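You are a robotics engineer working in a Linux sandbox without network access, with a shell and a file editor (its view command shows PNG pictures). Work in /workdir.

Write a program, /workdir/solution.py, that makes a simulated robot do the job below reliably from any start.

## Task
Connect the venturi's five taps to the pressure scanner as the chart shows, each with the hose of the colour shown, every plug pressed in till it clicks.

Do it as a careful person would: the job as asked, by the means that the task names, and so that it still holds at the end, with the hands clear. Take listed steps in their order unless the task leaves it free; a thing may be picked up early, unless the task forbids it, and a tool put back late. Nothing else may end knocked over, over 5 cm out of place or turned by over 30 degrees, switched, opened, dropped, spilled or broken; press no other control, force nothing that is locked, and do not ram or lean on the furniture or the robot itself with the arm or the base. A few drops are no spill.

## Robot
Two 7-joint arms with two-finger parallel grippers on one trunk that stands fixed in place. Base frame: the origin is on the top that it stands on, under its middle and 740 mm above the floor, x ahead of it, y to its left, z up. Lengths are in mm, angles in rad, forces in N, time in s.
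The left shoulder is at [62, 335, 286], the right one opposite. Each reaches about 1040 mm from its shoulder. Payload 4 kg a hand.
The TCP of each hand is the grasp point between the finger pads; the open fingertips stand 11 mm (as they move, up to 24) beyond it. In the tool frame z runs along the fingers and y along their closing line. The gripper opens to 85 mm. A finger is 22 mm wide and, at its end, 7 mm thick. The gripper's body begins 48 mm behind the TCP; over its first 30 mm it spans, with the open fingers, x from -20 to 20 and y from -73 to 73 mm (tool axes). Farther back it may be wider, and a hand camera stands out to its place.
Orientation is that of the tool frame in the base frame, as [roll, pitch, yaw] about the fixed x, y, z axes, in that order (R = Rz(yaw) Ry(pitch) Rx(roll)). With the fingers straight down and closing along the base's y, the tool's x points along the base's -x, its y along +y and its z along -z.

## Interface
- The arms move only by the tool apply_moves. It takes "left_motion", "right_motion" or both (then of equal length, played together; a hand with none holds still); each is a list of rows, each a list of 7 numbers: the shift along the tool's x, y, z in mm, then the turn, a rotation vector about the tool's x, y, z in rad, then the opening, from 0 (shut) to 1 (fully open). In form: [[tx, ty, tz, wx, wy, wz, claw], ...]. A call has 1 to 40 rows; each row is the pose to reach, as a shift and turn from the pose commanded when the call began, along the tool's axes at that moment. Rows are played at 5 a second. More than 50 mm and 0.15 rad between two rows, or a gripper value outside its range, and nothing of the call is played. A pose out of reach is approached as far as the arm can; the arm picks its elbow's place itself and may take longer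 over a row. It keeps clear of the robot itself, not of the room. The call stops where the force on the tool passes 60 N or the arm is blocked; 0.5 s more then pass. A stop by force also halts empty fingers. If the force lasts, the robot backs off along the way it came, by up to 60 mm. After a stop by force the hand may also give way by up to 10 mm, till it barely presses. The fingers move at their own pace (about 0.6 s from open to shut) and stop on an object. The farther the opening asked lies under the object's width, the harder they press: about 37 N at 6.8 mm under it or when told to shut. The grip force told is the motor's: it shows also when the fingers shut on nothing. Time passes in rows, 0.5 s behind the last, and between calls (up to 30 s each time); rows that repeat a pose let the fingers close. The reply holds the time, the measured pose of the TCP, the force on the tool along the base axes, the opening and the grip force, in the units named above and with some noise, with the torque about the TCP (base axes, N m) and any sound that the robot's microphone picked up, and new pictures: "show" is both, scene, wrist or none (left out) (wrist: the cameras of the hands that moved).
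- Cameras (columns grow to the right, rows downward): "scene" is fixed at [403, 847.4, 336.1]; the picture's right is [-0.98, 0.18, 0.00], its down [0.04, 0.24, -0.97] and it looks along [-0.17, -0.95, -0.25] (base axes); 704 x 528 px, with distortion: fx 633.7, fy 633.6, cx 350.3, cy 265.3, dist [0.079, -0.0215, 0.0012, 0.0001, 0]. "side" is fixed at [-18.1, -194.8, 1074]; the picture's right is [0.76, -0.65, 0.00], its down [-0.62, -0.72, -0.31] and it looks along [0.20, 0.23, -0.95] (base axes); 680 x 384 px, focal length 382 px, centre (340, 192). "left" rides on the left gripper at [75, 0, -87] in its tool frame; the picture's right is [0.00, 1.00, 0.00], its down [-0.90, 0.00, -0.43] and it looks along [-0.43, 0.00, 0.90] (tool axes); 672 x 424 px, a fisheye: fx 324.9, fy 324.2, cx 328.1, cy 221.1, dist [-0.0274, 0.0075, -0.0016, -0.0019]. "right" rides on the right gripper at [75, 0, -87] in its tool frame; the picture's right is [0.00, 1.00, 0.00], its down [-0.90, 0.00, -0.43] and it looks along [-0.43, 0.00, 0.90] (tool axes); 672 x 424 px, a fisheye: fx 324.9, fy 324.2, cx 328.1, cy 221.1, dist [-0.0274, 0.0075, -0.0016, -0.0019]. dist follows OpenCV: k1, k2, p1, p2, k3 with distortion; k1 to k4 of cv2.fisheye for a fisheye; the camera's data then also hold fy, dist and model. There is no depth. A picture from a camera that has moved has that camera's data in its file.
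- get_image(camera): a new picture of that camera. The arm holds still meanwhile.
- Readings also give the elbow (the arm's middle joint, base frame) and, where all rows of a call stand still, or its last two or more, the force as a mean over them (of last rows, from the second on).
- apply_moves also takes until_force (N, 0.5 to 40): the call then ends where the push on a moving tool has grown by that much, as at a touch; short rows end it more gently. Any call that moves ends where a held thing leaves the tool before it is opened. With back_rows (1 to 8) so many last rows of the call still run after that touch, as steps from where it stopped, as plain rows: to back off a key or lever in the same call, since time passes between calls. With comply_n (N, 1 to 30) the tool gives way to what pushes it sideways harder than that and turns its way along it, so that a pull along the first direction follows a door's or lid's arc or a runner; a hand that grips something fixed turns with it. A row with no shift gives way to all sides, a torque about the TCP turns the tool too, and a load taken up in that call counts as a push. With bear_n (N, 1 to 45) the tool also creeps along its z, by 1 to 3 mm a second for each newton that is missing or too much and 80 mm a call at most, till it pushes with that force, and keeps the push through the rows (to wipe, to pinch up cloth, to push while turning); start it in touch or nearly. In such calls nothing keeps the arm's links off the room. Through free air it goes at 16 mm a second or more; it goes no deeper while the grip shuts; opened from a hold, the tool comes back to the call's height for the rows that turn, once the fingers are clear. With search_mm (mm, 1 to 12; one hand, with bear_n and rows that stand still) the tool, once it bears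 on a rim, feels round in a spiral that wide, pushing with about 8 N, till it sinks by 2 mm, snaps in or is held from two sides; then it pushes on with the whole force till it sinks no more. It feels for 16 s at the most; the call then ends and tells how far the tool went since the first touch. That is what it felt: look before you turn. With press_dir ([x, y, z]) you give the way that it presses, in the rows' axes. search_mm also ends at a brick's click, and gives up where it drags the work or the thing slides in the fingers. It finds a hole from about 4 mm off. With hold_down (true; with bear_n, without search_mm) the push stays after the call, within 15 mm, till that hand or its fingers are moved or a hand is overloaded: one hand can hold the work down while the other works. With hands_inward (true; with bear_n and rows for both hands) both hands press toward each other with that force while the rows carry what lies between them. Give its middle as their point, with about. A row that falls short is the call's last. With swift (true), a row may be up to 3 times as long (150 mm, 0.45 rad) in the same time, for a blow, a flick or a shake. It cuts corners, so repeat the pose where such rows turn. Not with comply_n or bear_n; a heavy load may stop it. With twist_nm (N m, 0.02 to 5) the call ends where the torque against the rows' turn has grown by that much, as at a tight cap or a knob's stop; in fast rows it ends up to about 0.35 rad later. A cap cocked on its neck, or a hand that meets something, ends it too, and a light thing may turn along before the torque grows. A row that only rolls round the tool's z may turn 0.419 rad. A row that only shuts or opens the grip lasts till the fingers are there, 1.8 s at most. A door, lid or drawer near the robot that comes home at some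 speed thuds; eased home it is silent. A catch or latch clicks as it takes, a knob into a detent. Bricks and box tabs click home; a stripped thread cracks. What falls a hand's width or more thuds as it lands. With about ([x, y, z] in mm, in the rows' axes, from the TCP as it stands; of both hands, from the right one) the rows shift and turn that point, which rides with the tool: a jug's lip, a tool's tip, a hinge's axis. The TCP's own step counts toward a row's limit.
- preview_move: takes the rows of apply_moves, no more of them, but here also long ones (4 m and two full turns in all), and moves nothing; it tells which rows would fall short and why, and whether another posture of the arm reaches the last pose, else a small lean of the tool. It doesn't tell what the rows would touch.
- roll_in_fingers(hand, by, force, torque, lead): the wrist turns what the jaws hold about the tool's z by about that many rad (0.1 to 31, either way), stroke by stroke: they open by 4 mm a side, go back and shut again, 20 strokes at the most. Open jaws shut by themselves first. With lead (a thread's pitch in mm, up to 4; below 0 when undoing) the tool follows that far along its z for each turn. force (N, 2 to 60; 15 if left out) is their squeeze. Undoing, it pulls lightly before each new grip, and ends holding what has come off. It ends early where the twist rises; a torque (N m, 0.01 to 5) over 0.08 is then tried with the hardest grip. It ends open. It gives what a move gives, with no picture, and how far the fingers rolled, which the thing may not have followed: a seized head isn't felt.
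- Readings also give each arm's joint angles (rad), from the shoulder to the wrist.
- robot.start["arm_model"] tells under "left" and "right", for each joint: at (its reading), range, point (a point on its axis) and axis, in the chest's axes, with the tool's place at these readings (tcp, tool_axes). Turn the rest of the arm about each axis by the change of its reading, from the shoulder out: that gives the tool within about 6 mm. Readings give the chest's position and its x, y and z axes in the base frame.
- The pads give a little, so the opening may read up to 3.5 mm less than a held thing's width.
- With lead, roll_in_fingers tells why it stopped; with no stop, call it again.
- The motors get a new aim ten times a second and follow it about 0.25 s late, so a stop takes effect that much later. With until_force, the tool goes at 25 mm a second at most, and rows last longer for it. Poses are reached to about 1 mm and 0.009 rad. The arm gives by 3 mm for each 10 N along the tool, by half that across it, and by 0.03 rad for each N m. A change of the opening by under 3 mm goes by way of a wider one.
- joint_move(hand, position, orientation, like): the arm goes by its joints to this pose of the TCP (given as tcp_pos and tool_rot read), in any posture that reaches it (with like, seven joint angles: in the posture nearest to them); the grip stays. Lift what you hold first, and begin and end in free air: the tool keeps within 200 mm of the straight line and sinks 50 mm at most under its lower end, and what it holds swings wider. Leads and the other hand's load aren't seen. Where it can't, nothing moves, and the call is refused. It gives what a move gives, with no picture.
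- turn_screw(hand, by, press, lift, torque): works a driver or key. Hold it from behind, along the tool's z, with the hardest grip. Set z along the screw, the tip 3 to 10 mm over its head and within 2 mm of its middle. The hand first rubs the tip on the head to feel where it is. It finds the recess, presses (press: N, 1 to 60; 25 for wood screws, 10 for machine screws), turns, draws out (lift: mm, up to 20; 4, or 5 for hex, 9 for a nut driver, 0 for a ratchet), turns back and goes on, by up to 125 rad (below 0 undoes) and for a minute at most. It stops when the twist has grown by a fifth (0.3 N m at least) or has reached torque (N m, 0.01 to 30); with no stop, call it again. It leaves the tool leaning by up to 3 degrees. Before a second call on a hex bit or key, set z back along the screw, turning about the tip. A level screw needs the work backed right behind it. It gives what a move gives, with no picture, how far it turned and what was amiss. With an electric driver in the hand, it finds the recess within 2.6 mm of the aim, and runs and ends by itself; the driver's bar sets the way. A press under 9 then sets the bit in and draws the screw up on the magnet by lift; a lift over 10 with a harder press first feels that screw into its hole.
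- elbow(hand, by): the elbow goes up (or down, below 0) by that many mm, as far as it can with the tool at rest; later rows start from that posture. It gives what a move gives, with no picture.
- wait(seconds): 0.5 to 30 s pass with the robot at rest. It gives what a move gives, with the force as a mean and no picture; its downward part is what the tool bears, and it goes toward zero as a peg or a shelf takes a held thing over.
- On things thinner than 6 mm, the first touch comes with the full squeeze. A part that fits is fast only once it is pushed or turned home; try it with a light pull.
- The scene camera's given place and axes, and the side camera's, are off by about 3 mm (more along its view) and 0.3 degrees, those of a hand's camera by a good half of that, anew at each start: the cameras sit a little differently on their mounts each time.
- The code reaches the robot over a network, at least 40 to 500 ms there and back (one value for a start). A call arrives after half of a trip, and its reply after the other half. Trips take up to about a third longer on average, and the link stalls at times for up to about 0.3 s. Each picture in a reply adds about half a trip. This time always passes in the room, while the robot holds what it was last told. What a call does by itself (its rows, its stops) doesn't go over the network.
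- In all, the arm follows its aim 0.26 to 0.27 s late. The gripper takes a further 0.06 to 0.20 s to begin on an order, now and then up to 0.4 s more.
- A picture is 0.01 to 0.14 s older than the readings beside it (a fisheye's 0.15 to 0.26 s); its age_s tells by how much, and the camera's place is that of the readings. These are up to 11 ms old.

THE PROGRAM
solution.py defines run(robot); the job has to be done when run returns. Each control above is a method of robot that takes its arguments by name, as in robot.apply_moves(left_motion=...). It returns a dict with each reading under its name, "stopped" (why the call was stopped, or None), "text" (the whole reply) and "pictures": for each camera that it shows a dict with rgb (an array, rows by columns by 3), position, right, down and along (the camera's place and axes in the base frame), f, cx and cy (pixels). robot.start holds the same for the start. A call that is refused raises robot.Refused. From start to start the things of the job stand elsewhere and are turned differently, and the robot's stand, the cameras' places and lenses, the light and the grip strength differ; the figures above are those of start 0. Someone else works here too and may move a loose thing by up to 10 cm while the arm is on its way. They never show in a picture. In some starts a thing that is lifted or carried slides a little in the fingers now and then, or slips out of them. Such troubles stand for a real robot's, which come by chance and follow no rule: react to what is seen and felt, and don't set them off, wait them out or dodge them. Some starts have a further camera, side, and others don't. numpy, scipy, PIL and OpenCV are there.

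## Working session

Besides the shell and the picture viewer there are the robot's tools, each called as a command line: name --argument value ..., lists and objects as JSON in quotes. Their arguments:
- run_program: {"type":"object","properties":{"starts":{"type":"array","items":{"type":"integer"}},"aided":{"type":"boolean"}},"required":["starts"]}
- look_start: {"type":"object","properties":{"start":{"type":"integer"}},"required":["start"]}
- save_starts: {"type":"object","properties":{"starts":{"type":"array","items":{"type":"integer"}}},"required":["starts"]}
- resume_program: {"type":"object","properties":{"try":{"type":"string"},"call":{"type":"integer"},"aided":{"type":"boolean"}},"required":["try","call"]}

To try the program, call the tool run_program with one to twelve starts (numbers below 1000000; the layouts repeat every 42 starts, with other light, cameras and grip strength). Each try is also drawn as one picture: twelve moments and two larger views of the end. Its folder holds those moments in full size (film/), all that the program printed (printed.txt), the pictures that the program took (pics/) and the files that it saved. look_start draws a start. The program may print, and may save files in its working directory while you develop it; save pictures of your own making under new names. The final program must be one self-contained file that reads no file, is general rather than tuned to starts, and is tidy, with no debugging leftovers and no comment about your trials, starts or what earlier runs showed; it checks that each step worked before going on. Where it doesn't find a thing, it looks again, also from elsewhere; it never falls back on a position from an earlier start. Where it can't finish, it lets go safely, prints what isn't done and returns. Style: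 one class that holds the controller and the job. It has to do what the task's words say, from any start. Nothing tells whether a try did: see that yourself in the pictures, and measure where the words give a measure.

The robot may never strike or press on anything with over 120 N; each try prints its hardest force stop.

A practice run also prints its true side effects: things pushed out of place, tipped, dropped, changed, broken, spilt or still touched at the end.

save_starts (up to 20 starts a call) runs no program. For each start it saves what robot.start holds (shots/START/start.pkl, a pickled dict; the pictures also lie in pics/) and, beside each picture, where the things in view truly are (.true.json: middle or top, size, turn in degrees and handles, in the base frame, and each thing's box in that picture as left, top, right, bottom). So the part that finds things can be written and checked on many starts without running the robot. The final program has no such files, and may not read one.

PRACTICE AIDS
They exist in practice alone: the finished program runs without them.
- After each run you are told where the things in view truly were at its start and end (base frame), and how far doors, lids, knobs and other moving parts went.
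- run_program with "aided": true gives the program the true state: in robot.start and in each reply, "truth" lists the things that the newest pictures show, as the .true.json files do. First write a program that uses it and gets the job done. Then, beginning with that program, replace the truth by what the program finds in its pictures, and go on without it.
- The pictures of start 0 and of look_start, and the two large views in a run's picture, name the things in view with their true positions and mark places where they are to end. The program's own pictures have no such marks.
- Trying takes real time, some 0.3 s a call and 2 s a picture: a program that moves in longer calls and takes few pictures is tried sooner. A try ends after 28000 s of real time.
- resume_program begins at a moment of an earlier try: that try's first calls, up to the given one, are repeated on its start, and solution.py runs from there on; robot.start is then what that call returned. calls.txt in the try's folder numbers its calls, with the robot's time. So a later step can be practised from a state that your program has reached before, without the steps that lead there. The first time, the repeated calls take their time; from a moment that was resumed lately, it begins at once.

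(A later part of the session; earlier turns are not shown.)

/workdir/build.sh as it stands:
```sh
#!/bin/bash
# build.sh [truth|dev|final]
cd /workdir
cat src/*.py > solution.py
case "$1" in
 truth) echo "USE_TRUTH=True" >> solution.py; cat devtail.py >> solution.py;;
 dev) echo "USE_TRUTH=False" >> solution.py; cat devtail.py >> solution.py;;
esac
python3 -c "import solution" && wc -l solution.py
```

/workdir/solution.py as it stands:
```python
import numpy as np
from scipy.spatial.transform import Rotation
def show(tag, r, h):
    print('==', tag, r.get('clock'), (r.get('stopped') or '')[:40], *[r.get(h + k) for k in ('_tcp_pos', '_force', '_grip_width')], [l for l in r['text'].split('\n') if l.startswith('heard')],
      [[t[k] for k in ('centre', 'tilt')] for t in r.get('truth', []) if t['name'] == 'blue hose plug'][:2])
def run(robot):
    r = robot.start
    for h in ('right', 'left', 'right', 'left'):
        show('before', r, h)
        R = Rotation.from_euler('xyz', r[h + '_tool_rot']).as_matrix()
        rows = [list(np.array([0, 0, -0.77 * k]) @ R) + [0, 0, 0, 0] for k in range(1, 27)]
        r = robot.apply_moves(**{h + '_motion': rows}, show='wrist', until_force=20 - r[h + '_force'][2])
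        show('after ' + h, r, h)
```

resume_program --try "038_start777777" --call 324 --aided true

```text
start 777777: the program ran to its end; ended at 701 s after 4 calls; force stops 0; side effects: vt blue hose a is still touched; vt blue hose b is still touched; picture: runs/041_start777777/film.png
truly, at the start (base frame, mm): red pressure hose middle [333.0, -215.0, 4.0]; red hose plug middle [218.0, -192.0, 8.0], turned -88.0 degrees; red hose plug middle [445.0, -185.0, 8.0], turned -88.0 degrees; yellow pressure hose middle [267.0, -356.0, 4.0]; yellow hose plug middle [155.0, -324.0, 8.0], turned -93.0 degrees; yellow hose plug middle [382.0, -337.0, 8.0], turned -93.0 degrees; green pressure hose middle [296.0, -102.0, 7.0]; green hose plug middle [182.0, -68.0, 8.0], turned -92.0 degrees; green hose plug middle [413.0, -89.0, 8.0], turned -98.0 degrees; blue pressure hose middle [348.0, -297.0, 4.0]; blue hose plug middle [243.0, -243.0, 8.0], turned -104.0 degrees; blue hose plug middle [464.0, -299.0, 8.0], turned -104.0 degrees; white pressure hose middle [220.0, -110.0, 4.0]; white hose plug middle [105.0, -130.0, 8.0], turned -67.0 degrees; white hose plug middle [316.0, -42.0, 8.0], turned -67.0 degrees; hose chart middle [583.0, 199.0, 133.0], turned -86.0 degrees
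truly, at the end (base frame, mm): red pressure hose middle [307.0, 221.0, 108.0]; red hose plug middle [255.0, 270.0, 57.0], turned -43.0 degrees; red hose plug middle [375.0, 215.0, 55.0], turned -152.0 degrees; yellow pressure hose middle [310.0, 152.0, 107.0]; yellow hose plug middle [254.0, 215.0, 57.0], turned -62.0 degrees; yellow hose plug middle [375.0, 105.0, 55.0], turned 154.0 degrees; green pressure hose middle [324.0, 208.0, 110.0]; green hose plug middle [255.0, 160.0, 57.0], turned 33.0 degrees; green hose plug middle [375.0, 270.0, 55.0], turned -25.0 degrees; blue pressure hose middle [303.0, 56.0, 112.0]; blue hose plug middle [255.0, 105.0, 57.0], turned -92.0 degrees; blue hose plug middle [375.0, 50.0, 55.0], turned -176.0 degrees; white pressure hose middle [324.0, 92.0, 105.0]; white hose plug middle [255.0, 50.0, 57.0], turned -47.0 degrees; white hose plug middle [375.0, 160.0, 55.0], turned -117.0 degrees; hose chart middle [583.0, 199.0, 133.0], turned -86.0 degrees
== before 685.0 stopped in row 15 (right hand): the forc [236.5, 104.7, 81.4] [1.6, 3.0, -4.6] 15.9 ['heard: snap'] [[[254.0, 105.0, 59.0], 4], [[375.0, 50.0, 55.0], 1]]
== after right 690.3 stopped in row 23 (right hand): the forc [237.3, 104.8, 79.5] [1.1, 2.9, 0.0] 15.9 [] [[[255.0, 105.0, 57.0], 1], [[375.0, 50.0, 55.0], 1]]
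== before 690.3 stopped in row 23 (right hand): the forc [380.2, 48.7, 81.3] [-0.1, 0.1, -1.1] 15.6 [] [[[255.0, 105.0, 57.0], 1], [[375.0, 50.0, 55.0], 1]]
== after left 693.8 stopped in row 14 (left hand): the force [380.5, 48.6, 81.2] [-0.2, -0.6, 0.0] 15.6 [] [[[255.0, 105.0, 57.0], 1], [[375.0, 50.0, 55.0], 1]]
== before 693.8 stopped in row 14 (left hand): the force [237.7, 104.7, 79.8] [-0.2, 1.3, 0.3] 15.9 [] [[[255.0, 105.0, 57.0], 1], [[375.0, 50.0, 55.0], 1]]
== after right 697.3 stopped in row 14 (right hand): the forc [237.7, 104.9, 79.6] [0.5, -0.3, 0.6] 15.9 [] [[[255.0, 105.0, 57.0], 1], [[375.0, 50.0, 55.0], 1]]
== before 697.3 stopped in row 14 (right hand): the forc [380.1, 48.6, 81.3] [1.7, 0.3, -0.3] 15.6 [] [[[255.0, 105.0, 57.0], 1], [[375.0, 50.0, 55.0], 1]]
== after left 700.8 stopped in row 14 (left hand): the force [380.3, 48.6, 81.3] [0.5, -1.9, 0.3] 15.6 [] [[[255.0, 105.0, 57.0], 1], [[375.0, 50.0, 55.0], 1]]
```

```bash
cd /workdir && ./build.sh dev && cat sm.sh lg.sh && df -h . | tail -1
```

```text
1724 solution.py
#!/bin/bash
for d in runs/$1_start*; do echo "== $d: $(grep -c snap $d/log.txt) snaps, $(grep -c 'pop' $d/log.txt) pops, $(grep -c thud $d/log.txt) thuds, $(grep -c '>> set_down' $d/log.txt) setdowns, tube rows $(grep -c "apply . \[.* w[2-8]\.[0-9] " $d/log.txt), draws $(grep -c plan_draw $d/log.txt)"; grep -n "Setback\|REFUSED" $d/log.txt | cut -c1-200; done
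python3 - $1 <<'F'
import re,glob,sys
for f in sorted(glob.glob(f'/workdir/runs/{sys.argv[1]}_start*/log.txt')):
    ctx='';out=[]
    for l in open(f):
        if l.startswith('>>'): ctx=l.split()[1]
        for m in re.finditer(r'F\[([^\]]*)\]',l):
            n=sum(float(x)**2 for x in m.group(1).split())**.5
            if n>(20 if ctx in('press_in',) else 8): out.append(f'{ctx}{l.split()[0]}:{n:.0f}')
    if out: print(f[18:26],out)
F
#!/bin/bash
sed -n "$2,$3p" runs/$1/log.txt | sed 's/plan_pick .* -> /plan_pick -> /; s/\(plug_near\|hanging_plug\|held_plug\|lying_plugs\) .*n=\([0-9]*\)}.* -> /\1 \2 -> /; s/ q\[.*//; s/  */ /g' | grep -v "wait\|plan_carry" | cut -c1-${4:-200}
/dev/vda        252G   19G   63G  23% /
```

run_program --starts '[4226,97,420,421,422,423,424,427,428,429,430,432]'

```text
start 4226: the program ran to its end; ended at 782 s after 350 calls; force stops 0; side effects: none; picture: runs/042_start4226/film.png
truly, at the start (base frame, mm): red pressure hose middle [221.0, -84.0, 6.0]; red hose plug middle [111.0, -34.0, 8.0], turned -102.0 degrees; red hose plug middle [334.0, -78.0, 8.0], turned -100.0 degrees; yellow pressure hose middle [230.0, -325.0, 4.0]; yellow hose plug middle [139.0, -251.0, 8.0], turned -116.0 degrees; yellow hose plug middle [344.0, -350.0, 8.0], turned -116.0 degrees; green pressure hose middle [350.0, -122.0, 13.0]; green hose plug middle [237.0, -102.0, 8.0], turned -87.0 degrees; green hose plug middle [465.0, -88.0, 8.0], turned -87.0 degrees; blue pressure hose middle [317.0, -235.0, 4.0]; blue hose plug middle [200.0, -223.0, 8.0], turned -82.0 degrees; blue hose plug middle [426.0, -193.0, 8.0], turned -82.0 degrees; white pressure hose middle [283.0, -180.0, 4.0]; white hose plug middle [166.0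, -180.0, 8.0], turned -77.0 degrees; white hose plug middle [388.0, -129.0, 8.0], turned -77.0 degrees; hose chart middle [564.0, 173.0, 133.0], turned -83.0 degrees
truly, at the end (base frame, mm): red pressure hose middle [310.0, 250.0, 120.0]; red hose plug middle [255.0, 270.0, 57.0], turned -31.0 degrees; red hose plug middle [375.0, 215.0, 55.0], turned 133.0 degrees; yellow pressure hose middle [322.0, 164.0, 108.0]; yellow hose plug middle [255.0, 215.0, 57.0], turned -47.0 degrees; yellow hose plug middle [375.0, 105.0, 55.0], turned 138.0 degrees; green pressure hose middle [328.0, 206.0, 108.0]; green hose plug middle [255.0, 160.0, 57.0], turned 48.0 degrees; green hose plug middle [375.0, 270.0, 55.0], turned -42.0 degrees; blue pressure hose middle [305.0, 58.0, 113.0]; blue hose plug middle [255.0, 105.0, 57.0], turned -88.0 degrees; blue hose plug middle [375.0, 50.0, 55.0], turned 175.0 degrees; white pressure hose middle [325.0, 92.0, 105.0]; white hose plug middle [255.0, 50.0, 57.0], turned -42.0 degrees; white hose plug middle [375.0, 160.0, 55.0], turned -124.0 degrees; cell thumb nut middle [310.0, 615.0, 8.0], turned -90.0 degrees

start 97: the program ran to its end; ended at 740 s after 349 calls; force stops 0; side effects: none; picture: runs/042_start97/film.png
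truly, at the start (base frame, mm): red pressure hose middle [247.0, -275.0, 5.0]; red hose plug middle [132.0, -258.0, 8.0], turned -86.0 degrees; red hose plug middle [355.0, -234.0, 8.0], turned -81.0 degrees; yellow pressure hose middle [279.0, -351.0, 4.0]; yellow hose plug middle [162.0, -355.0, 8.0], turned -75.0 degrees; yellow hose plug middle [382.0, -295.0, 8.0], turned -75.0 degrees; green pressure hose middle [271.0, -87.0, 4.0]; green hose plug middle [154.0, -76.0, 8.0], turned -82.0 degrees; green hose plug middle [380.0, -45.0, 8.0], turned -82.0 degrees; blue pressure hose middle [331.0, -235.0, 4.0]; blue hose plug middle [214.0, -220.0, 8.0], turned -84.0 degrees; blue hose plug middle [441.0, -196.0, 8.0], turned -84.0 degrees; white pressure hose middle [389.0, -141.0, 4.0]; white hose plug middle [294.0, -74.0, 8.0], turned -112.0 degrees; white hose plug middle [505.0, -158.0, 8.0], turned -112.0 degrees; hose chart middle [559.0, 220.0, 133.0], turned -85.0 degrees
truly, at the end (base frame, mm): red pressure hose middle [310.0, 234.0, 120.0]; red hose plug middle [255.0, 270.0, 57.0], turned -38.0 degrees; red hose plug middle [375.0, 215.0, 55.0], turned 147.0 degrees; yellow pressure hose middle [330.0, 175.0, 104.0]; yellow hose plug middle [375.0, 105.0, 55.0], turned 35.0 degrees; yellow hose plug middle [255.0, 215.0, 57.0], turned 46.0 degrees; green pressure hose middle [328.0, 207.0, 107.0]; green hose plug middle [255.0, 160.0, 57.0], turned 32.0 degrees; green hose plug middle [375.0, 270.0, 55.0], turned -15.0 degrees; blue pressure hose middle [305.0, 59.0, 113.0]; blue hose plug middle [255.0, 105.0, 57.0], turned -88.0 degrees; blue hose plug middle [375.0, 50.0, 55.0], turned 164.0 degrees; white pressure hose middle [300.0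, 119.0, 100.0]; white hose plug middle [375.0, 160.0, 55.0], turned 164.0 degrees; white hose plug middle [255.0, 50.0, 57.0], turned 130.0 degrees; cell thumb nut middle [375.0, 615.0, 8.0], turned -90.0 degrees

start 420: the program ran to its end; ended at 946 s after 397 calls; force stops 0; side effects: none; picture: runs/042_start420/film.png
truly, at the start (base frame, mm): red pressure hose middle [180.0, -68.0, 9.0]; red hose plug middle [63.0, -62.0, 8.0], turned -80.0 degrees; red hose plug middle [287.0, -23.0, 8.0], turned -80.0 degrees; yellow pressure hose middle [197.0, -320.0, 4.0]; yellow hose plug middle [102.0, -252.0, 8.0], turned -113.0 degrees; yellow hose plug middle [312.0, -340.0, 8.0], turned -113.0 degrees; green pressure hose middle [260.0, -43.0, 4.0]; green hose plug middle [152.0, 2.0, 8.0], turned -99.0 degrees; green hose plug middle [377.0, -35.0, 8.0], turned -99.0 degrees; blue pressure hose middle [280.0, -181.0, 4.0]; blue hose plug middle [162.0, -183.0, 8.0], turned -76.0 degrees; blue hose plug middle [383.0, -127.0, 8.0], turned -76.0 degrees; white pressure hose middle [294.0, -114.0, 4.0]; white hose plug middle [177.0, -103.0, 8.0], turned -82.0 degrees; white hose plug middle [403.0, -72.0, 8.0], turned -82.0 degrees; hose chart middle [532.0, 223.0, 133.0], turned -86.0 degrees
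truly, at the end (base frame, mm): red pressure hose middle [283.0, 310.0, 93.0]; red hose plug middle [325.0, 265.0, 55.0], turned -1.0 degrees; red hose plug middle [205.0, 320.0, 57.0], turned -1.0 degrees; yellow pressure hose middle [271.0, 219.0, 105.0]; yellow hose plug middle [325.0, 155.0, 55.0], turned 142.0 degrees; yellow hose plug middle [205.0, 265.0, 57.0], turned 67.0 degrees; green pressure hose middle [252.0, 278.0, 107.0]; green hose plug middle [325.0, 320.0, 55.0], turned 177.0 degrees; green hose plug middle [205.0, 210.0, 57.0], turned 106.0 degrees; blue pressure hose middle [255.0, 108.0, 111.0]; blue hose plug middle [205.0, 155.0, 57.0], turned -91.0 degrees; blue hose plug middle [325.0, 100.0, 55.0], turned 169.0 degrees; white pressure hose middle [249.0, 168.0, 98.0]; white hose plug middle [325.0, 210.0, 55.0], turned 166.0 degrees; white hose plug middle [205.0, 100.0, 57.0], turned 157.0 degrees; yellow wedge baffle middle [192.0, 641.0, 5.0], turned -160.0 degrees

start 421: the program ran to its end; ended at 757 s after 375 calls; force stops 0; side effects: none; picture: runs/042_start421/film.png
truly, at the start (base frame, mm): red pressure hose middle [287.0, -234.0, 4.0]; red hose plug middle [172.0, -211.0, 8.0], turned -88.0 degrees; red hose plug middle [400.0, -203.0, 8.0], turned -88.0 degrees; yellow pressure hose middle [320.0, -331.0, 4.0]; yellow hose plug middle [207.0, -301.0, 8.0], turned -92.0 degrees; yellow hose plug middle [435.0, -309.0, 8.0], turned -93.0 degrees; green pressure hose middle [234.0, -85.0, 4.0]; green hose plug middle [117.0, -77.0, 8.0], turned -80.0 degrees; green hose plug middle [342.0, -39.0, 8.0], turned -80.0 degrees; blue pressure hose middle [194.0, -295.0, 4.0]; blue hose plug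 middle [94.0, -234.0, 8.0], turned -108.0 degrees; blue hose plug middle [311.0, -304.0, 8.0], turned -108.0 degrees; white pressure hose middle [352.0, -193.0, 4.0]; white hose plug middle [243.0, -177.0, 8.0], turned -87.0 degrees; white hose plug middle [471.0, -167.0, 8.0], turned -87.0 degrees; hose chart middle [564.0, 106.0, 133.0], turned -92.0 degrees
truly, at the end (base frame, mm): red pressure hose middle [306.0, 219.0, 104.0]; red hose plug middle [255.0, 270.0, 57.0], turned -51.0 degrees; red hose plug middle [375.0, 215.0, 55.0], turned -151.0 degrees; yellow pressure hose middle [317.0, 172.0, 106.0]; yellow hose plug middle [375.0, 105.0, 55.0], turned 110.0 degrees; yellow hose plug middle [255.0, 215.0, 57.0], turned 142.0 degrees; green pressure hose middle [325.0, 199.0, 108.0]; green hose plug middle [255.0, 160.0, 57.0], turned -75.0 degrees; green hose plug middle [375.0, 270.0, 55.0], turned -98.0 degrees; blue pressure hose middle [307.0, 70.0, 109.0]; blue hose plug middle [255.0, 105.0, 57.0], turned 31.0 degrees; blue hose plug middle [375.0, 50.0, 55.0], turned -131.0 degrees; white pressure hose middle [327.0, 88.0, 98.0]; white hose plug middle [255.0, 50.0, 57.0], turned -32.0 degrees; white hose plug middle [375.0, 160.0, 55.0], turned -29.0 degrees; cell thumb nut middle [375.0, 615.0, 8.0], turned -90.0 degrees

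start 422: the program ran to its end; ended at 1224 s after 511 calls; force stops 0; side effects: none; picture: runs/042_start422/film.png
truly, at the start (base frame, mm): red pressure hose middle [202.0, -36.0, 5.0]; red hose plug middle [102.0, 27.0, 8.0], turned -109.0 degrees; red hose plug middle [319.0, -50.0, 9.0], turned -110.0 degrees; yellow pressure hose middle [245.0, -285.0, 4.0]; yellow hose plug middle [132.0, -256.0, 8.0], turned -91.0 degrees; yellow hose plug middle [360.0, -261.0, 8.0], turned -91.0 degrees; green pressure hose middle [288.0, -44.0, 4.0]; green hose plug middle [183.0, 8.0, 8.0], turned -103.0 degrees; green hose plug middle [405.0, -44.0, 8.0], turned -103.0 degrees; blue pressure hose middle [334.0, -202.0, 4.0]; blue hose plug middle [221.0, -168.0, 8.0], turned -94.0 degrees; blue hose plug middle [449.0, -182.0, 8.0], turned -94.0 degrees; white pressure hose middle [293.0, -91.0, 6.0]; white hose plug middle [198.0, -29.0, 9.0], turned -112.0 degrees; white hose plug middle [407.0, -88.0, 8.0], turned -99.0 degrees; hose chart middle [559.0, 262.0, 133.0], turned -84.0 degrees
truly, at the end (base frame, mm): red pressure hose middle [308.0, 271.0, 108.0]; red hose plug middle [255.0, 320.0, 57.0], turned -39.0 degrees; red hose plug middle [375.0, 265.0, 55.0], turned -148.0 degrees; yellow pressure hose middle [322.0, 218.0, 113.0]; yellow hose plug middle [255.0, 265.0, 57.0], turned -41.0 degrees; yellow hose plug middle [375.0, 155.0, 55.0], turned 133.0 degrees; green pressure hose middle [305.0, 274.0, 108.0]; green hose plug middle [375.0, 320.0, 55.0], turned -146.0 degrees; green hose plug middle [255.0, 210.0, 57.0], turned 142.0 degrees; blue pressure hose middle [306.0, 110.0, 113.0]; blue hose plug middle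 [255.0, 155.0, 57.0], turned -84.0 degrees; blue hose plug middle [375.0, 100.0, 55.0], turned 159.0 degrees; white pressure hose middle [310.0, 167.0, 108.0]; white hose plug middle [255.0, 101.0, 57.0], turned 131.0 degrees; white hose plug middle [375.0, 210.0, 55.0], turned 56.0 degrees; hose chart middle [559.0, 262.0, 133.0], turned -84.0 degrees

start 423: the program ran to its end; ended at 865 s after 389 calls; force stops 0; side effects: none; picture: runs/042_start423/film.png
truly, at the start (base frame, mm): red pressure hose middle [430.0, -46.0, 4.0]; red hose plug middle [325.0, 8.0, 8.0], turned -104.0 degrees; red hose plug middle [547.0, -48.0, 8.0], turned -104.0 degrees; yellow pressure hose middle [226.0, -288.0, 4.0]; yellow hose plug middle [122.0, -234.0, 8.0], turned -104.0 degrees; yellow hose plug middle [343.0, -291.0, 8.0], turned -104.0 degrees; green pressure hose middle [357.0, -59.0, 8.0]; green hose plug middle [244.0, -26.0, 8.0], turned -93.0 degrees; green hose plug middle [473.0, -40.0, 8.0], turned -95.0 degrees; blue pressure hose middle [311.0, -250.0, 4.0]; blue hose plug middle [195.0, -232.0, 8.0], turned -86.0 degrees; blue hose plug middle [423.0, -214.0, 8.0], turned -86.0 degrees; white pressure hose middle [378.0, -134.0, 4.0]; white hose plug middle [261.0, -121.0, 8.0], turned -83.0 degrees; white hose plug middle [488.0, -94.0, 8.0], turned -83.0 degrees; hose chart middle [594.0, 228.0, 133.0], turned -91.0 degrees
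truly, at the end (base frame, mm): red pressure hose middle [310.0, 274.0, 119.0]; red hose plug middle [255.0, 320.0, 57.0], turned -73.0 degrees; red hose plug middle [375.0, 265.0, 55.0], turned -52.0 degrees; yellow pressure hose middle [315.0, 209.0, 111.0]; yellow hose plug middle [255.0, 265.0, 57.0], turned -39.0 degrees; yellow hose plug middle [375.0, 155.0, 55.0], turned 155.0 degrees; green pressure hose middle [326.0, 256.0, 113.0]; green hose plug middle [255.0, 210.0, 57.0], turned 29.0 degrees; green hose plug middle [375.0, 320.0, 55.0], turned -45.0 degrees; blue pressure hose middle [305.0, 109.0, 112.0]; blue hose plug middle [255.0, 155.0, 57.0], turned -92.0 degrees; blue hose plug middle [375.0, 100.0, 55.0], turned 174.0 degrees; white pressure hose middle [299.0, 167.0, 99.0]; white hose plug middle [375.0, 210.0, 55.0], turned -175.0 degrees; white hose plug middle [255.0, 100.0, 57.0], turned 144.0 degrees; cell thumb nut middle [310.0, 665.0, 8.0], turned -90.0 degrees

start 424: the program ran to its end; ended at 795 s after 384 calls; force stops 0; side effects: none; picture: runs/042_start424/film.png
truly, at the start (base frame, mm): red pressure hose middle [236.0, -266.0, 4.0]; red hose plug middle [119.0, -256.0, 8.0], turned -82.0 degrees; red hose plug middle [345.0, -223.0, 8.0], turned -81.0 degrees; yellow pressure hose middle [245.0, -376.0, 4.0]; yellow hose plug middle [157.0, -299.0, 8.0], turned -118.0 degrees; yellow hose plug middle [358.0, -406.0, 8.0], turned -118.0 degrees; green pressure hose middle [203.0, -63.0, 4.0]; green hose plug middle [99.0, -11.0, 8.0], turned -104.0 degrees; green hose plug middle [321.0, -64.0, 8.0], turned -104.0 degrees; blue pressure hose middle [411.0, -262.0, 4.0]; blue hose plug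 middle [294.0, -275.0, 8.0], turned -70.0 degrees; blue hose plug middle [509.0, -199.0, 8.0], turned -70.0 degrees; white pressure hose middle [366.0, -169.0, 4.0]; white hose plug middle [249.0, -167.0, 8.0], turned -77.0 degrees; white hose plug middle [471.0, -118.0, 8.0], turned -77.0 degrees; venturi logbook middle [628.0, -340.0, 7.0], turned -177.0 degrees
truly, at the end (base frame, mm): red pressure hose middle [308.0, 219.0, 105.0]; red hose plug middle [255.0, 270.0, 57.0], turned -55.0 degrees; red hose plug middle [375.0, 215.0, 55.0], turned -141.0 degrees; yellow pressure hose middle [327.0, 173.0, 108.0]; yellow hose plug middle [375.0, 105.0, 55.0], turned 14.0 degrees; yellow hose plug middle [255.0, 215.0, 57.0], turned 91.0 degrees; green pressure hose middle [307.0, 223.0, 106.0]; green hose plug middle [375.0, 270.0, 55.0], turned -126.0 degrees; green hose plug middle [255.0, 160.0, 57.0], turned 118.0 degrees; blue pressure hose middle [319.0, 104.0, 106.0]; blue hose plug middle [375.0, 50.0, 55.0], turned 116.0 degrees; blue hose plug middle [255.0, 105.0, 57.0], turned 108.0 degrees; white pressure hose middle [304.0, 117.0, 102.0]; white hose plug middle [375.0, 160.0, 55.0], turned 148.0 degrees; white hose plug middle [254.0, 50.0, 57.0], turned 51.0 degrees; cell thumb nut middle [375.0, 615.0, 8.0], turned -90.0 degrees

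start 427: the program ran to its end; ended at 845 s after 364 calls; force stops 0; side effects: none; picture: runs/042_start427/film.png
truly, at the start (base frame, mm): red pressure hose middle [195.0, -195.0, 4.0]; red hose plug middle [79.0, -174.0, 8.0], turned -87.0 degrees; red hose plug middle [307.0, -162.0, 8.0], turned -87.0 degrees; yellow pressure hose middle [345.0, -263.0, 4.0]; yellow hose plug middle [230.0, -280.0, 8.0], turned -69.0 degrees; yellow hose plug middle [442.0, -196.0, 8.0], turned -68.0 degrees; green pressure hose middle [291.0, -45.0, 4.0]; green hose plug middle [176.0, -22.0, 8.0], turned -88.0 degrees; green hose plug middle [404.0, -13.0, 8.0], turned -88.0 degrees; blue pressure hose middle [250.0, -241.0, 4.0]; blue hose plug middle [136.0, -219.0, 8.0], turned -90.0 degrees; blue hose plug middle [365.0, -220.0, 8.0], turned -90.0 degrees; white pressure hose middle [355.0, -65.0, 7.0]; white hose plug middle [250.0, -14.0, 8.0], turned -102.0 degrees; white hose plug middle [473.0, -64.0, 8.0], turned -103.0 degrees; hose chart middle [487.0, 237.0, 133.0], turned -92.0 degrees
truly, at the end (base frame, mm): red pressure hose middle [252.0, 286.0, 97.0]; red hose plug middle [205.0, 320.0, 57.0], turned 165.0 degrees; red hose plug middle [325.0, 265.0, 55.0], turned 98.0 degrees; yellow pressure hose middle [265.0, 223.0, 103.0]; yellow hose plug middle [325.0, 155.0, 55.0], turned 121.0 degrees; yellow hose plug middle [205.0, 265.0, 57.0], turned 158.0 degrees; green pressure hose middle [279.0, 257.0, 105.0]; green hose plug middle [205.0, 210.0, 57.0], turned 35.0 degrees; green hose plug middle [325.0, 320.0, 55.0], turned -16.0 degrees; blue pressure hose middle [266.0, 114.0, 110.0]; blue hose plug middle [205.0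, 155.0, 57.0], turned -90.0 degrees; blue hose plug middle [325.0, 100.0, 55.0], turned 134.0 degrees; white pressure hose middle [248.0, 169.0, 96.0]; white hose plug middle [325.0, 210.0, 55.0], turned 144.0 degrees; white hose plug middle [205.0, 100.0, 57.0], turned 171.0 degrees; hose chart middle [487.0, 237.0, 133.0], turned -92.0 degrees

start 428: the program ran to its end; ended at 919 s after 420 calls; force stops 0; side effects: none; picture: runs/042_start428/film.png
truly, at the start (base frame, mm): red pressure hose middle [247.0, -166.0, 4.0]; red hose plug middle [131.0, -148.0, 8.0], turned -86.0 degrees; red hose plug middle [358.0, -131.0, 8.0], turned -86.0 degrees; yellow pressure hose middle [255.0, -320.0, 4.0]; yellow hose plug middle [160.0, -253.0, 8.0], turned -112.0 degrees; yellow hose plug middle [371.0, -338.0, 8.0], turned -112.0 degrees; green pressure hose middle [303.0, -57.0, 4.0]; green hose plug middle [187.0, -40.0, 8.0], turned -85.0 degrees; green hose plug middle [414.0, -20.0, 8.0], turned -85.0 degrees; blue pressure hose middle [155.0, -253.0, 4.0]; blue hose plug middle [42.0, -223.0, 8.0], turned -92.0 degrees; blue hose plug middle [270.0, -230.0, 8.0], turned -92.0 degrees; white pressure hose middle [365.0, -127.0, 4.0]; white hose plug middle [248.0, -128.0, 8.0], turned -76.0 degrees; white hose plug middle [469.0, -74.0, 8.0], turned -76.0 degrees; venturi logbook middle [578.0, -290.0, 7.0], turned -177.0 degrees
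truly, at the end (base frame, mm): red pressure hose middle [279.0, 316.0, 103.0]; red hose plug middle [325.0, 265.0, 55.0], turned 44.0 degrees; red hose plug middle [205.0, 320.0, 57.0], turned 17.0 degrees; yellow pressure hose middle [274.0, 221.0, 105.0]; yellow hose plug middle [205.0, 265.0, 57.0], turned -39.0 degrees; yellow hose plug middle [325.0, 155.0, 55.0], turned 135.0 degrees; green pressure hose middle [277.0, 257.0, 107.0]; green hose plug middle [205.0, 210.0, 57.0], turned 31.0 degrees; green hose plug middle [325.0, 320.0, 55.0], turned -43.0 degrees; blue pressure hose middle [256.0, 114.0, 108.0]; blue hose plug middle [205.0, 155.0, 57.0], turned -10.0 degrees; blue hose plug middle [325.0, 100.0, 55.0], turned -164.0 degrees; white pressure hose middle [259.0, 172.0, 101.0]; white hose plug middle [325.0, 210.0, 55.0], turned 55.0 degrees; white hose plug middle [205.0, 100.0, 57.0], turned 84.0 degrees; cell thumb nut middle [325.0, 665.0, 8.0], turned -90.0 degrees

start 429: the program ran to its end; ended at 780 s after 373 calls; force stops 0; side effects: none; picture: runs/042_start429/film.png
truly, at the start (base frame, mm): red pressure hose middle [375.0, -227.0, 4.0]; red hose plug middle [260.0, -230.0, 8.0], turned -76.0 degrees; red hose plug middle [482.0, -176.0, 8.0], turned -77.0 degrees; yellow pressure hose middle [305.0, -370.0, 4.0]; yellow hose plug middle [189.0, -388.0, 8.0], turned -68.0 degrees; yellow hose plug middle [401.0, -304.0, 8.0], turned -68.0 degrees; green pressure hose middle [209.0, -50.0, 4.0]; green hose plug middle [98.0, -12.0, 8.0], turned -95.0 degrees; green hose plug middle [325.0, -34.0, 8.0], turned -95.0 degrees; blue pressure hose middle [288.0, -283.0, 4.0]; blue hose plug middle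 [175.0, -251.0, 8.0], turned -92.0 degrees; blue hose plug middle [403.0, -261.0, 8.0], turned -92.0 degrees; white pressure hose middle [265.0, -184.0, 4.0]; white hose plug middle [151.0, -157.0, 8.0], turned -90.0 degrees; white hose plug middle [379.0, -157.0, 8.0], turned -90.0 degrees; hose chart middle [563.0, 198.0, 133.0], turned -94.0 degrees
truly, at the end (base frame, mm): red pressure hose middle [310.0, 223.0, 106.0]; red hose plug middle [255.0, 270.0, 57.0], turned -51.0 degrees; red hose plug middle [375.0, 215.0, 55.0], turned -151.0 degrees; yellow pressure hose middle [329.0, 173.0, 108.0]; yellow hose plug middle [375.0, 105.0, 55.0], turned 11.0 degrees; yellow hose plug middle [255.0, 215.0, 57.0], turned 56.0 degrees; green pressure hose middle [318.0, 213.0, 114.0]; green hose plug middle [375.0, 270.0, 55.0], turned -61.0 degrees; green hose plug middle [255.0, 160.0, 57.0], turned 129.0 degrees; blue pressure hose middle [306.0, 61.0, 112.0]; blue hose plug middle [255.0, 105.0, 57.0], turned -89.0 degrees; blue hose plug middle [375.0, 50.0, 55.0], turned 140.0 degrees; white pressure hose middle [322.0, 89.0, 103.0]; white hose plug middle [255.0, 50.0, 57.0], turned -104.0 degrees; white hose plug middle [375.0, 160.0, 55.0], turned -107.0 degrees

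start 430: the program ran to its end; ended at 792 s after 354 calls; force stops 0; side effects: none; picture: runs/042_start430/film.png
truly, at the start (base frame, mm): red pressure hose middle [241.0, -160.0, 4.0]; red hose plug middle [126.0, -135.0, 8.0], turned -89.0 degrees; red hose plug middle [354.0, -131.0, 8.0], turned -89.0 degrees; yellow pressure hose middle [253.0, -311.0, 4.0]; yellow hose plug middle [147.0, -262.0, 8.0], turned -102.0 degrees; yellow hose plug middle [370.0, -309.0, 8.0], turned -102.0 degrees; green pressure hose middle [183.0, -109.0, 4.0]; green hose plug middle [67.0, -93.0, 8.0], turned -85.0 degrees; green hose plug middle [294.0, -71.0, 8.0], turned -85.0 degrees; blue pressure hose middle [231.0, -212.0, 4.0]; blue hose plug middle [122.0, -170.0, 8.0], turned -98.0 degrees; blue hose plug middle [348.0, -200.0, 8.0], turned -98.0 degrees; white pressure hose middle [246.0, -47.0, 4.0]; white hose plug middle [129.0, -40.0, 8.0], turned -80.0 degrees; white hose plug middle [354.0, 0.0, 8.0], turned -80.0 degrees; hose chart middle [542.0, 166.0, 133.0], turned -90.0 degrees
truly, at the end (base frame, mm): red pressure hose middle [277.0, 313.0, 106.0]; red hose plug middle [325.0, 265.0, 55.0], turned 71.0 degrees; red hose plug middle [205.0, 320.0, 57.0], turned -16.0 degrees; yellow pressure hose middle [267.0, 213.0, 109.0]; yellow hose plug middle [205.0, 265.0, 57.0], turned -29.0 degrees; yellow hose plug middle [325.0, 155.0, 55.0], turned 157.0 degrees; green pressure hose middle [276.0, 258.0, 110.0]; green hose plug middle [205.0, 210.0, 57.0], turned 34.0 degrees; green hose plug middle [325.0, 320.0, 55.0], turned -47.0 degrees; blue pressure hose middle [255.0, 108.0, 112.0]; blue hose plug middle [205.0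, 155.0, 57.0], turned -89.0 degrees; blue hose plug middle [325.0, 100.0, 55.0], turned 171.0 degrees; white pressure hose middle [268.0, 150.0, 110.0]; white hose plug middle [204.0, 100.0, 57.0], turned 18.0 degrees; white hose plug middle [325.0, 210.0, 55.0], turned -134.0 degrees; cell thumb nut middle [325.0, 665.0, 8.0], turned -90.0 degrees

start 432: the program ran to its end; ended at 859 s after 376 calls; force stops 0; side effects: none; picture: runs/042_start432/film.png
truly, at the start (base frame, mm): red pressure hose middle [344.0, -188.0, 4.0]; red hose plug middle [229.0, -164.0, 8.0], turned -89.0 degrees; red hose plug middle [457.0, -158.0, 8.0], turned -89.0 degrees; yellow pressure hose middle [320.0, -267.0, 4.0]; yellow hose plug middle [204.0, -251.0, 8.0], turned -85.0 degrees; yellow hose plug middle [431.0, -230.0, 8.0], turned -85.0 degrees; green pressure hose middle [210.0, -11.0, 4.0]; green hose plug middle [99.0, 26.0, 8.0], turned -95.0 degrees; green hose plug middle [326.0, 6.0, 8.0], turned -95.0 degrees; blue pressure hose middle [214.0, -220.0, 4.0]; blue hose plug middle [105.0, -183.0, 8.0], turned -102.0 degrees; blue hose plug middle [328.0, -228.0, 8.0], turned -102.0 degrees; white pressure hose middle [285.0, -70.0, 5.0]; white hose plug middle [186.0, -9.0, 8.0], turned -110.0 degrees; white hose plug middle [401.0, -75.0, 8.0], turned -105.0 degrees; hose chart middle [537.0, 98.0, 133.0], turned -91.0 degrees
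truly, at the end (base frame, mm): red pressure hose middle [280.0, 310.0, 88.0]; red hose plug middle [325.0, 265.0, 55.0], turned 41.0 degrees; red hose plug middle [205.0, 320.0, 57.0], turned 13.0 degrees; yellow pressure hose middle [266.0, 224.0, 103.0]; yellow hose plug middle [325.0, 155.0, 55.0], turned 109.0 degrees; yellow hose plug middle [205.0, 265.0, 57.0], turned 154.0 degrees; green pressure hose middle [267.0, 268.0, 106.0]; green hose plug middle [204.0, 210.0, 57.0], turned 5.0 degrees; green hose plug middle [325.0, 320.0, 55.0], turned -161.0 degrees; blue pressure hose middle [271.0, 116.0, 113.0]; blue hose plug middle [205.0, 155.0, 57.0], turned -88.0 degrees; blue hose plug middle [325.0, 100.0, 55.0], turned -179.0 degrees; white pressure hose middle [250.0, 168.0, 95.0]; white hose plug middle [325.0, 210.0, 55.0], turned 169.0 degrees; white hose plug middle [205.0, 100.0, 57.0], turned 150.0 degrees; yellow wedge baffle middle [192.0, 641.0, 5.0], turned -160.0 degrees
```

```bash
cd /workdir && cp -r src old/src042 && ./sm.sh 042
```

```text
== runs/042_start420: 10 snaps, 0 pops, 0 thuds, 0 setdowns, tube rows 0, draws 0
== runs/042_start421: 10 snaps, 0 pops, 0 thuds, 0 setdowns, tube rows 0, draws 0
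== runs/042_start422: 10 snaps, 0 pops, 0 thuds, 2 setdowns, tube rows 7, draws 0
121:Setback: the hose no longer lies free where it was seen
142:Setback: the fingers missed the hose
159:Setback: the hose no longer lies free where it was seen
263:Setback: the fingers missed the hanging plug
== runs/042_start4226: 10 snaps, 0 pops, 0 thuds, 0 setdowns, tube rows 0, draws 0
== runs/042_start423: 10 snaps, 0 pops, 0 thuds, 0 setdowns, tube rows 4, draws 0
== runs/042_start424: 10 snaps, 0 pops, 0 thuds, 0 setdowns, tube rows 0, draws 0
== runs/042_start427: 10 snaps, 0 pops, 0 thuds, 0 setdowns, tube rows 0, draws 0
== runs/042_start428: 10 snaps, 0 pops, 0 thuds, 0 setdowns, tube rows 0, draws 0
== runs/042_start429: 10 snaps, 0 pops, 0 thuds, 0 setdowns, tube rows 4, draws 0
== runs/042_start430: 10 snaps, 0 pops, 0 thuds, 0 setdowns, tube rows 0, draws 0
== runs/042_start432: 10 snaps, 0 pops, 0 thuds, 0 setdowns, tube rows 0, draws 0
== runs/042_start97: 10 snaps, 0 pops, 0 thuds, 0 setdowns, tube rows 0, draws 0
start421 ['press_in#78:23']
start428 ['press_in#305:22']
start429 ['let_go#256:12', 'let_go#256:11']
```

```bash
cd /workdir && ./lg.sh 042_start422 104 275 190 | grep -v " joint "
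```

```text
#85 208s apply l [405.8 306.7 250.2] F[-0. 0. 0.] w84.8 r [218.8 272. 250.4] F[1. 1. 1.] w84.8 
 = read_chart [{hand=left n=91}] -> [[462. 253. 0.] 5.50 {red:[0 1] yellow:[1 3] green:[2 0] blue:[3 4] white:[4 2]}] (0.5s)
 = rate_grips x -> [0.8, 0.0, 1.3, 5.8, 1.3, 0.7, 2.1, 5.3]
>> pick [white]
 = lying_plugs 95 -> [{centre=[403.06 -58.97 7.94] axis=[ 0.98 -0.2 -0. ] score=0.70} {centre=[191.16 -8.23 7.93] axis=[-0.96 0.27 -0.01] score=0.69}] (0.4s)
 = plan_pick -> {hold={centre=[352.03 -20.76 8.03] axis=[ 0.58 -0.81 0. ] behind=67 index=10 cost=4.95 crossed=False opening=29.60} hand=right grip={centre=[-0. 0. 17.] axis=[-1. 0. 0.]} lea
 = plug_near 98 -> {centre=[402.92 -59.19 7.64] axis=[ 0.98 -0.22 -0.01] score=0.63} (0.1s)
Setback: the hose no longer lies free where it was seen
>> withdraw []
#99 251s apply r [351.8 -21.2 250.3] F[-0. 1. 0.] w84.8 
>> pick [white]
 = lying_plugs 103 -> [{centre=[403.12 -58.61 7.95] axis=[ 0.98 -0.21 -0. ] score=0.69} {centre=[190.79 -7.9 7.94] axis=[-0.96 0.28 -0.01] score=0.67}] (0.4s)
 = plan_pick -> {hold={centre=[403.12 -58.61 7.95] axis=[ 0.98 -0.21 -0. ] behind=0 index=0 cost=13.20 crossed=False opening=25.00} hand=left grip={centre=[-0.63 0. 25.05] axis=[0.67 0. 0.74
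 = plug_near 109 -> {centre=[402.36 -59.49 7.22] axis=[ 0.98 -0.2 -0. ] score=0.78} (0.1s)
#110 280s apply l [383.8 -56.1 83.9] F[-1. -1. 0.] w84.8 
 = plug_near 111 -> {centre=[402.68 -59.51 6.38] axis=[ 0.98 -0.22 0.01] score=0.79} (0.1s)
#112 282s apply l [383.9 -55.8 48.1] F[-0. -1. -0.] w25.3 
#113 284s apply l [384. -56.2 39.7] F[ 0. -0. 2.] w25.3 {'until_force': 8} STOP stopped in row 5 (left hand): the force on the tool changed by as much as was asked; the commanded pose now li
#114 285s apply l [384.1 -56.1 39.8] F[-0. 0. 1.] w25.3 
#115 288s apply l [385.6 -55.6 100.3] F[-1. 0. -1.] w25.3 
Setback: the fingers missed the hose
>> withdraw []
#116 290s apply l [384.5 -55.9 250.1] F[ 0. 0. -1.] w25.3 
#117 292s apply l [384.5 -55.8 250.1] F[ 1. 0. -1.] w85.1 
>> pick [white]
 = lying_plugs 122 -> [{centre=[403.1 -59.56 7.94] axis=[ 0.98 -0.2 -0.01] score=0.70} {centre=[191.14 -8.32 7.93] axis=[-0.96 0.29 -0.01] score=0.67}] (0.4s)
 = plan_pick -> {hold={centre=[352.32 -21.15 8.07] axis=[ 0.1 -0.99 0. ] behind=67 index=11 cost=11.64 crossed=False opening=30.00} hand=right grip={centre=[-0. 0. 17.] axis=[-1. 0. 0.]} lea
 = lying_plugs 125 -> [{centre=[402.22 -59.97 7.95] axis=[ 0.98 -0.21 -0. ] score=0.76} {centre=[190.75 -8.57 7.93] axis=[-0.96 0.27 -0.01] score=0.64}] (0.4s)
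 = plan_pick -> {hold={centre=[350.2 -22.77 8.05] axis=[ 0.56 -0.83 0. ] behind=67 index=10 cost=8.82 crossed=False opening=29.46} hand=right grip={centre=[-0. 0. 17.] axis=[-1. 0. 0.]} lean
 = plug_near 127 -> {centre=[403.65 -59.97 7.62] axis=[ 0.97 -0.22 -0.01] score=0.67} (0.1s)
Setback: the hose no longer lies free where it was seen
>> withdraw []
#128 318s apply r [350.5 -22.5 250.5] F[1. 0. 0.] w84.8 
>> pick [white]
 = lying_plugs 131 -> [{centre=[402.32 -59.72 7.93] axis=[ 0.98 -0.2 -0.01] score=0.72} {centre=[190.64 -8.54 7.94] axis=[-0.96 0.28 -0.01] score=0.70}] (0.3s)
 = plan_pick -> {hold={centre=[402.32 -59.72 7.93] axis=[ 0.98 -0.2 -0.01] behind=0 index=0 cost=17.06 crossed=False opening=25.00} hand=left grip={centre=[-0.63 0. 25.05] axis=[0.67 0. 0.74
 = lying_plugs 135 -> [{centre=[402.41 -59.48 7.92] axis=[ 0.98 -0.2 -0.01] score=0.76} {centre=[190.81 -8.23 7.93] axis=[-0.96 0.27 -0.01] score=0.65}] (0.4s)
 = plan_pick -> {hold={centre=[332.3 1.56 8.1 ] axis=[ 0.65 -0.76 0. ] behind=97 index=19 cost=11.00 crossed=False opening=30.00} hand=right grip={centre=[-0. 0. 17.] axis=[-1. 0. 0.]} lean=
 = plug_near 137 -> {centre=[403.68 -60.46 7.49] axis=[ 0.97 -0.23 -0.03] score=0.67} (0.1s)
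#138 339s apply r [333.2 0.4 85.3] F[ 0. -0. 0.] w84.8 
 = plug_near 139 -> {centre=[404.47 -61.24 7.21] axis=[ 0.97 -0.24 -0.03] score=0.58} (0.1s)
#140 342s apply r [333.5 -1. 49.7] F[0. 0. 0.] w30.0 
#141 344s apply r [334. -0.8 24.6] F[0. 1. 1.] w30.0 {'until_force': 8} 
#142 346s apply r [334. -0.9 24.6] F[ 1. -0. -0.] w3.8 
#143 351s apply r [333.4 -1.7 305. ] F[ 1. 0. -0.] w3.8 
>> set_down [right]
#145 367s apply r [ 319.1 -179.4 40.2] F[ 0. -1. 1.] w3.8 {'until_force': 6} 
#146 369s apply r [ 319.3 -179.3 40.3] F[ 1. -0. -0.] w39.9 
>> withdraw []
#147 372s apply r [ 320.1 -179.1 250.5] F[0. 1. 1.] w39.9 
#148 374s apply r [ 320. -179.2 250.4] F[ 0. 0. -0.] w85.1 
>> pick [white]
 = lying_plugs 152 -> [{centre=[ 302.23 -257.95 7.96] axis=[-0.04 -1. 0.01] score=0.82} {centre=[329.41 -36.97 7.92] axis=[ 0.19 0.98 -0.01] score=0.80}] (0.3s)
 = plan_pick -> {hold={centre=[332.12 -82.48 8.06] axis=[-0.42 0.91 0. ] behind=47 index=4 cost=3.50 crossed=False opening=30.00} hand=right grip={centre=[ 0. 0. 17.] axis=[1. 0. 0.]} lean=[
 = plug_near 154 -> {centre=[329.1 -37.99 7.07] axis=[ 0.21 0.98 -0.01] score=0.86} (0.1s)
#155 388s apply r [330.5 -83.9 84.2] F[ 1. -1. -0.] w85.1 
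 = plug_near 156 -> {centre=[329.48 -38.34 6.63] axis=[0.21 0.98 0.01] score=0.85} (0.1s)
#157 391s apply r [331.4 -84.7 48.9] F[-1. -0. -0.] w29.8 
#158 393s apply r [331.6 -84.1 23.5] F[0. 1. 1.] w29.8 {'until_force': 8} 
#159 395s apply r [331.4 -84.2 24.2] F[-2. -0. 2.] w3.5 
#160 400s apply r [330.7 -84.2 304. ] F[-0. -0. -0.] w3.5 
>> take_other_end [white right]
 = plan_meeting [white right {centre=[47.29 0.08 17.69] axis=[ 1. 0. -0.]} {centre=[-80.81 0. 152.44] axis=[0. 0. 1.]}] -> {cost=0.44 socket={right:[254.89 99.98 50.77] left:[374.88 210.04 4
 = hanging_plug 164 -> {centre=[ 215.26 -112.62 159.37] axis=[ 0.36 -0.09 -0.93] score=0.66} (0.8s)
 = hanging_plug 166 -> {centre=[ 214.5 -112.86 158.99] axis=[ 0.38 -0.09 -0.92] score=0.65} (0.8s)
 = plan_meeting [white right {centre=[47.29 0.08 17.69] axis=[ 1. 0. -0.]} {centre=[-56.11 -8.15 173.11] axis=[-0.39 -0.01 0.92]}] -> {cost=4.43 socket={right:[254.89 99.98 50.77] left:[374.
 = hanging_plug 175 -> {centre=[403.43 -92.07 179.9 ] axis=[-0.15 -0.35 -0.93] score=0.58} (0.9s)
#176 439s apply r [421.8 -37.2 353.3] F[-0. -1. -0.] w3.5 
 = hanging_plug 177 -> {centre=[403.35 -92.06 179.43] axis=[-0.16 -0.36 -0.92] score=0.58} (0.3s)
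#178 442s apply l [352.7 -83.2 212.4] F[ 0. -2. 0.] w85.1 
 = hanging_plug 179 -> {centre=[399.9 -89.44 179.79] axis=[-0.16 -0.35 -0.92] score=0.58} (0.3s)
 = hanging_plug 181 -> {centre=[399.75 -89.3 179.94] axis=[-0.16 -0.35 -0.92] score=0.57} (0.3s)
#182 447s apply l [393.3 -85. 198.8] F[-0. 0. -1.] w85.1 
 = hanging_plug 183 -> {centre=[398.6 -89.23 180.7 ] axis=[-0.13 -0.35 -0.93] score=0.62} (0.2s)
#184 449s apply l [392.3 -85.6 199.8] F[ 0. 1. -1.] w85.1 
#185 451s apply l [392.5 -85.3 199.4] F[ 0. -0. 0.] w15.8 
 = held_plug 186 -> {centre=[ 5.54 0.53 19.92] axis=[ 0.58 -0.02 0.82] score=0.55} (0.2s)
>> plug_in [white]
>> let_go [right]
#187 454s apply l [392.7 -85.4 299. ] F[ 1. 1. -1.] w15.8 r [437.2 -11. 330.3] F[ 0. -0. 1.] w3.5 
#188 456s apply r [437.1 -11.2 330.4] F[0. 1. 0.] w85.4 
#189 458s apply r [462.9 31.4 380.2] F[ 0. 0. -0.] w85.4 
>> take_other_end [white left]
 = held_plug 190 -> {centre=[ 5.3 0.55 20.51] axis=[ 0.58 -0.02 0.82] score=0.47} (0.1s)
 = plan_meeting [white left {centre=[ 5.3 0.55 20.51] axis=[ 0.58 -0.02 0.82] score=0.47} {centre=[-95. 0. 166.44] axis=[0. 0. 1.]}] -> {cost=2.48 socket={left:[254.89 99.98 50.77] right:[37
 = hanging_plug 198 -> {centre=[267.03 192.23 214.35] axis=[ 0.33 0.03 -0.94] score=0.61} (0.8s)
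 = hanging_plug 200 -> {centre=[266.56 193.23 213.99] axis=[ 0.34 0.01 -0.94] score=0.62} (0.7s)
#201 488s apply l [199.8 127. 312.4] F[-0. -0. -0.] w15.8 
 = hanging_plug 202 -> {centre=[279.7 170.32 180.07] axis=[ 0.41 -0.08 -0.91] score=0.60} (0.3s)
#203 491s apply r [312.7 133.4 213.9] F[0. 0. 0.] w85.4 
 = hanging_plug 204 -> {centre=[281.52 168.84 181.06] axis=[ 0.4 -0.07 -0.91] score=0.58} (0.3s)
#205 493s apply r [284.5 165.1 201.7] F[-1. 0. 0.] w85.4 
 = hanging_plug 206 -> {centre=[281.35 173.84 182.56] axis=[ 0.48 -0.07 -0.87] score=0.62} (0.2s)
 = hanging_plug 208 -> {centre=[272.86 176.6 182.54] axis=[ 0.41 -0.02 -0.91] score=0.60} (0.2s)
 = hanging_plug 210 -> {centre=[273.32 175.99 182.7 ] axis=[ 0.41 -0.02 -0.91] score=0.61} (0.2s)
#211 500s apply r [276.8 170.9 203.3] F[ 1. -0. -0.] w85.4 
#212 502s apply r [276.8 170.9 203.2] F[ 0. 0. -0.] w16.9 
 = held_plug 213 -> None (0.2s)
#214 505s apply r [276.8 170.9 203.2] F[ 0. -0. 0.] w85.1 
#215 507s apply r [338.5 105.1 230.5] F[-1. 0. -1.] w85.1 
Setback: the fingers missed the hanging plug
>> withdraw []
#216 509s apply l [199.8 128.3 380.2] F[ 1. 0. -1.] w15.8 r [338.6 105.7 250. ] F[ 1. -1. 0.] w85.1 
>> set_down [left]
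#222 537s apply l [ 320.5 -179.8 41.9] F[-1. -0. -0.] w15.4 {'until_force': 6} STOP stopped in row 26 (left hand): the force on the tool changed by as much as was asked; the commanded pose n
#223 539s apply l [ 320.5 -179.6 41.8] F[-1. 0. 0.] w40.7 
>> withdraw []
#224 542s apply l [ 320.2 -179.9 249.7] F[ 1. -0. -0.] w40.7 
```

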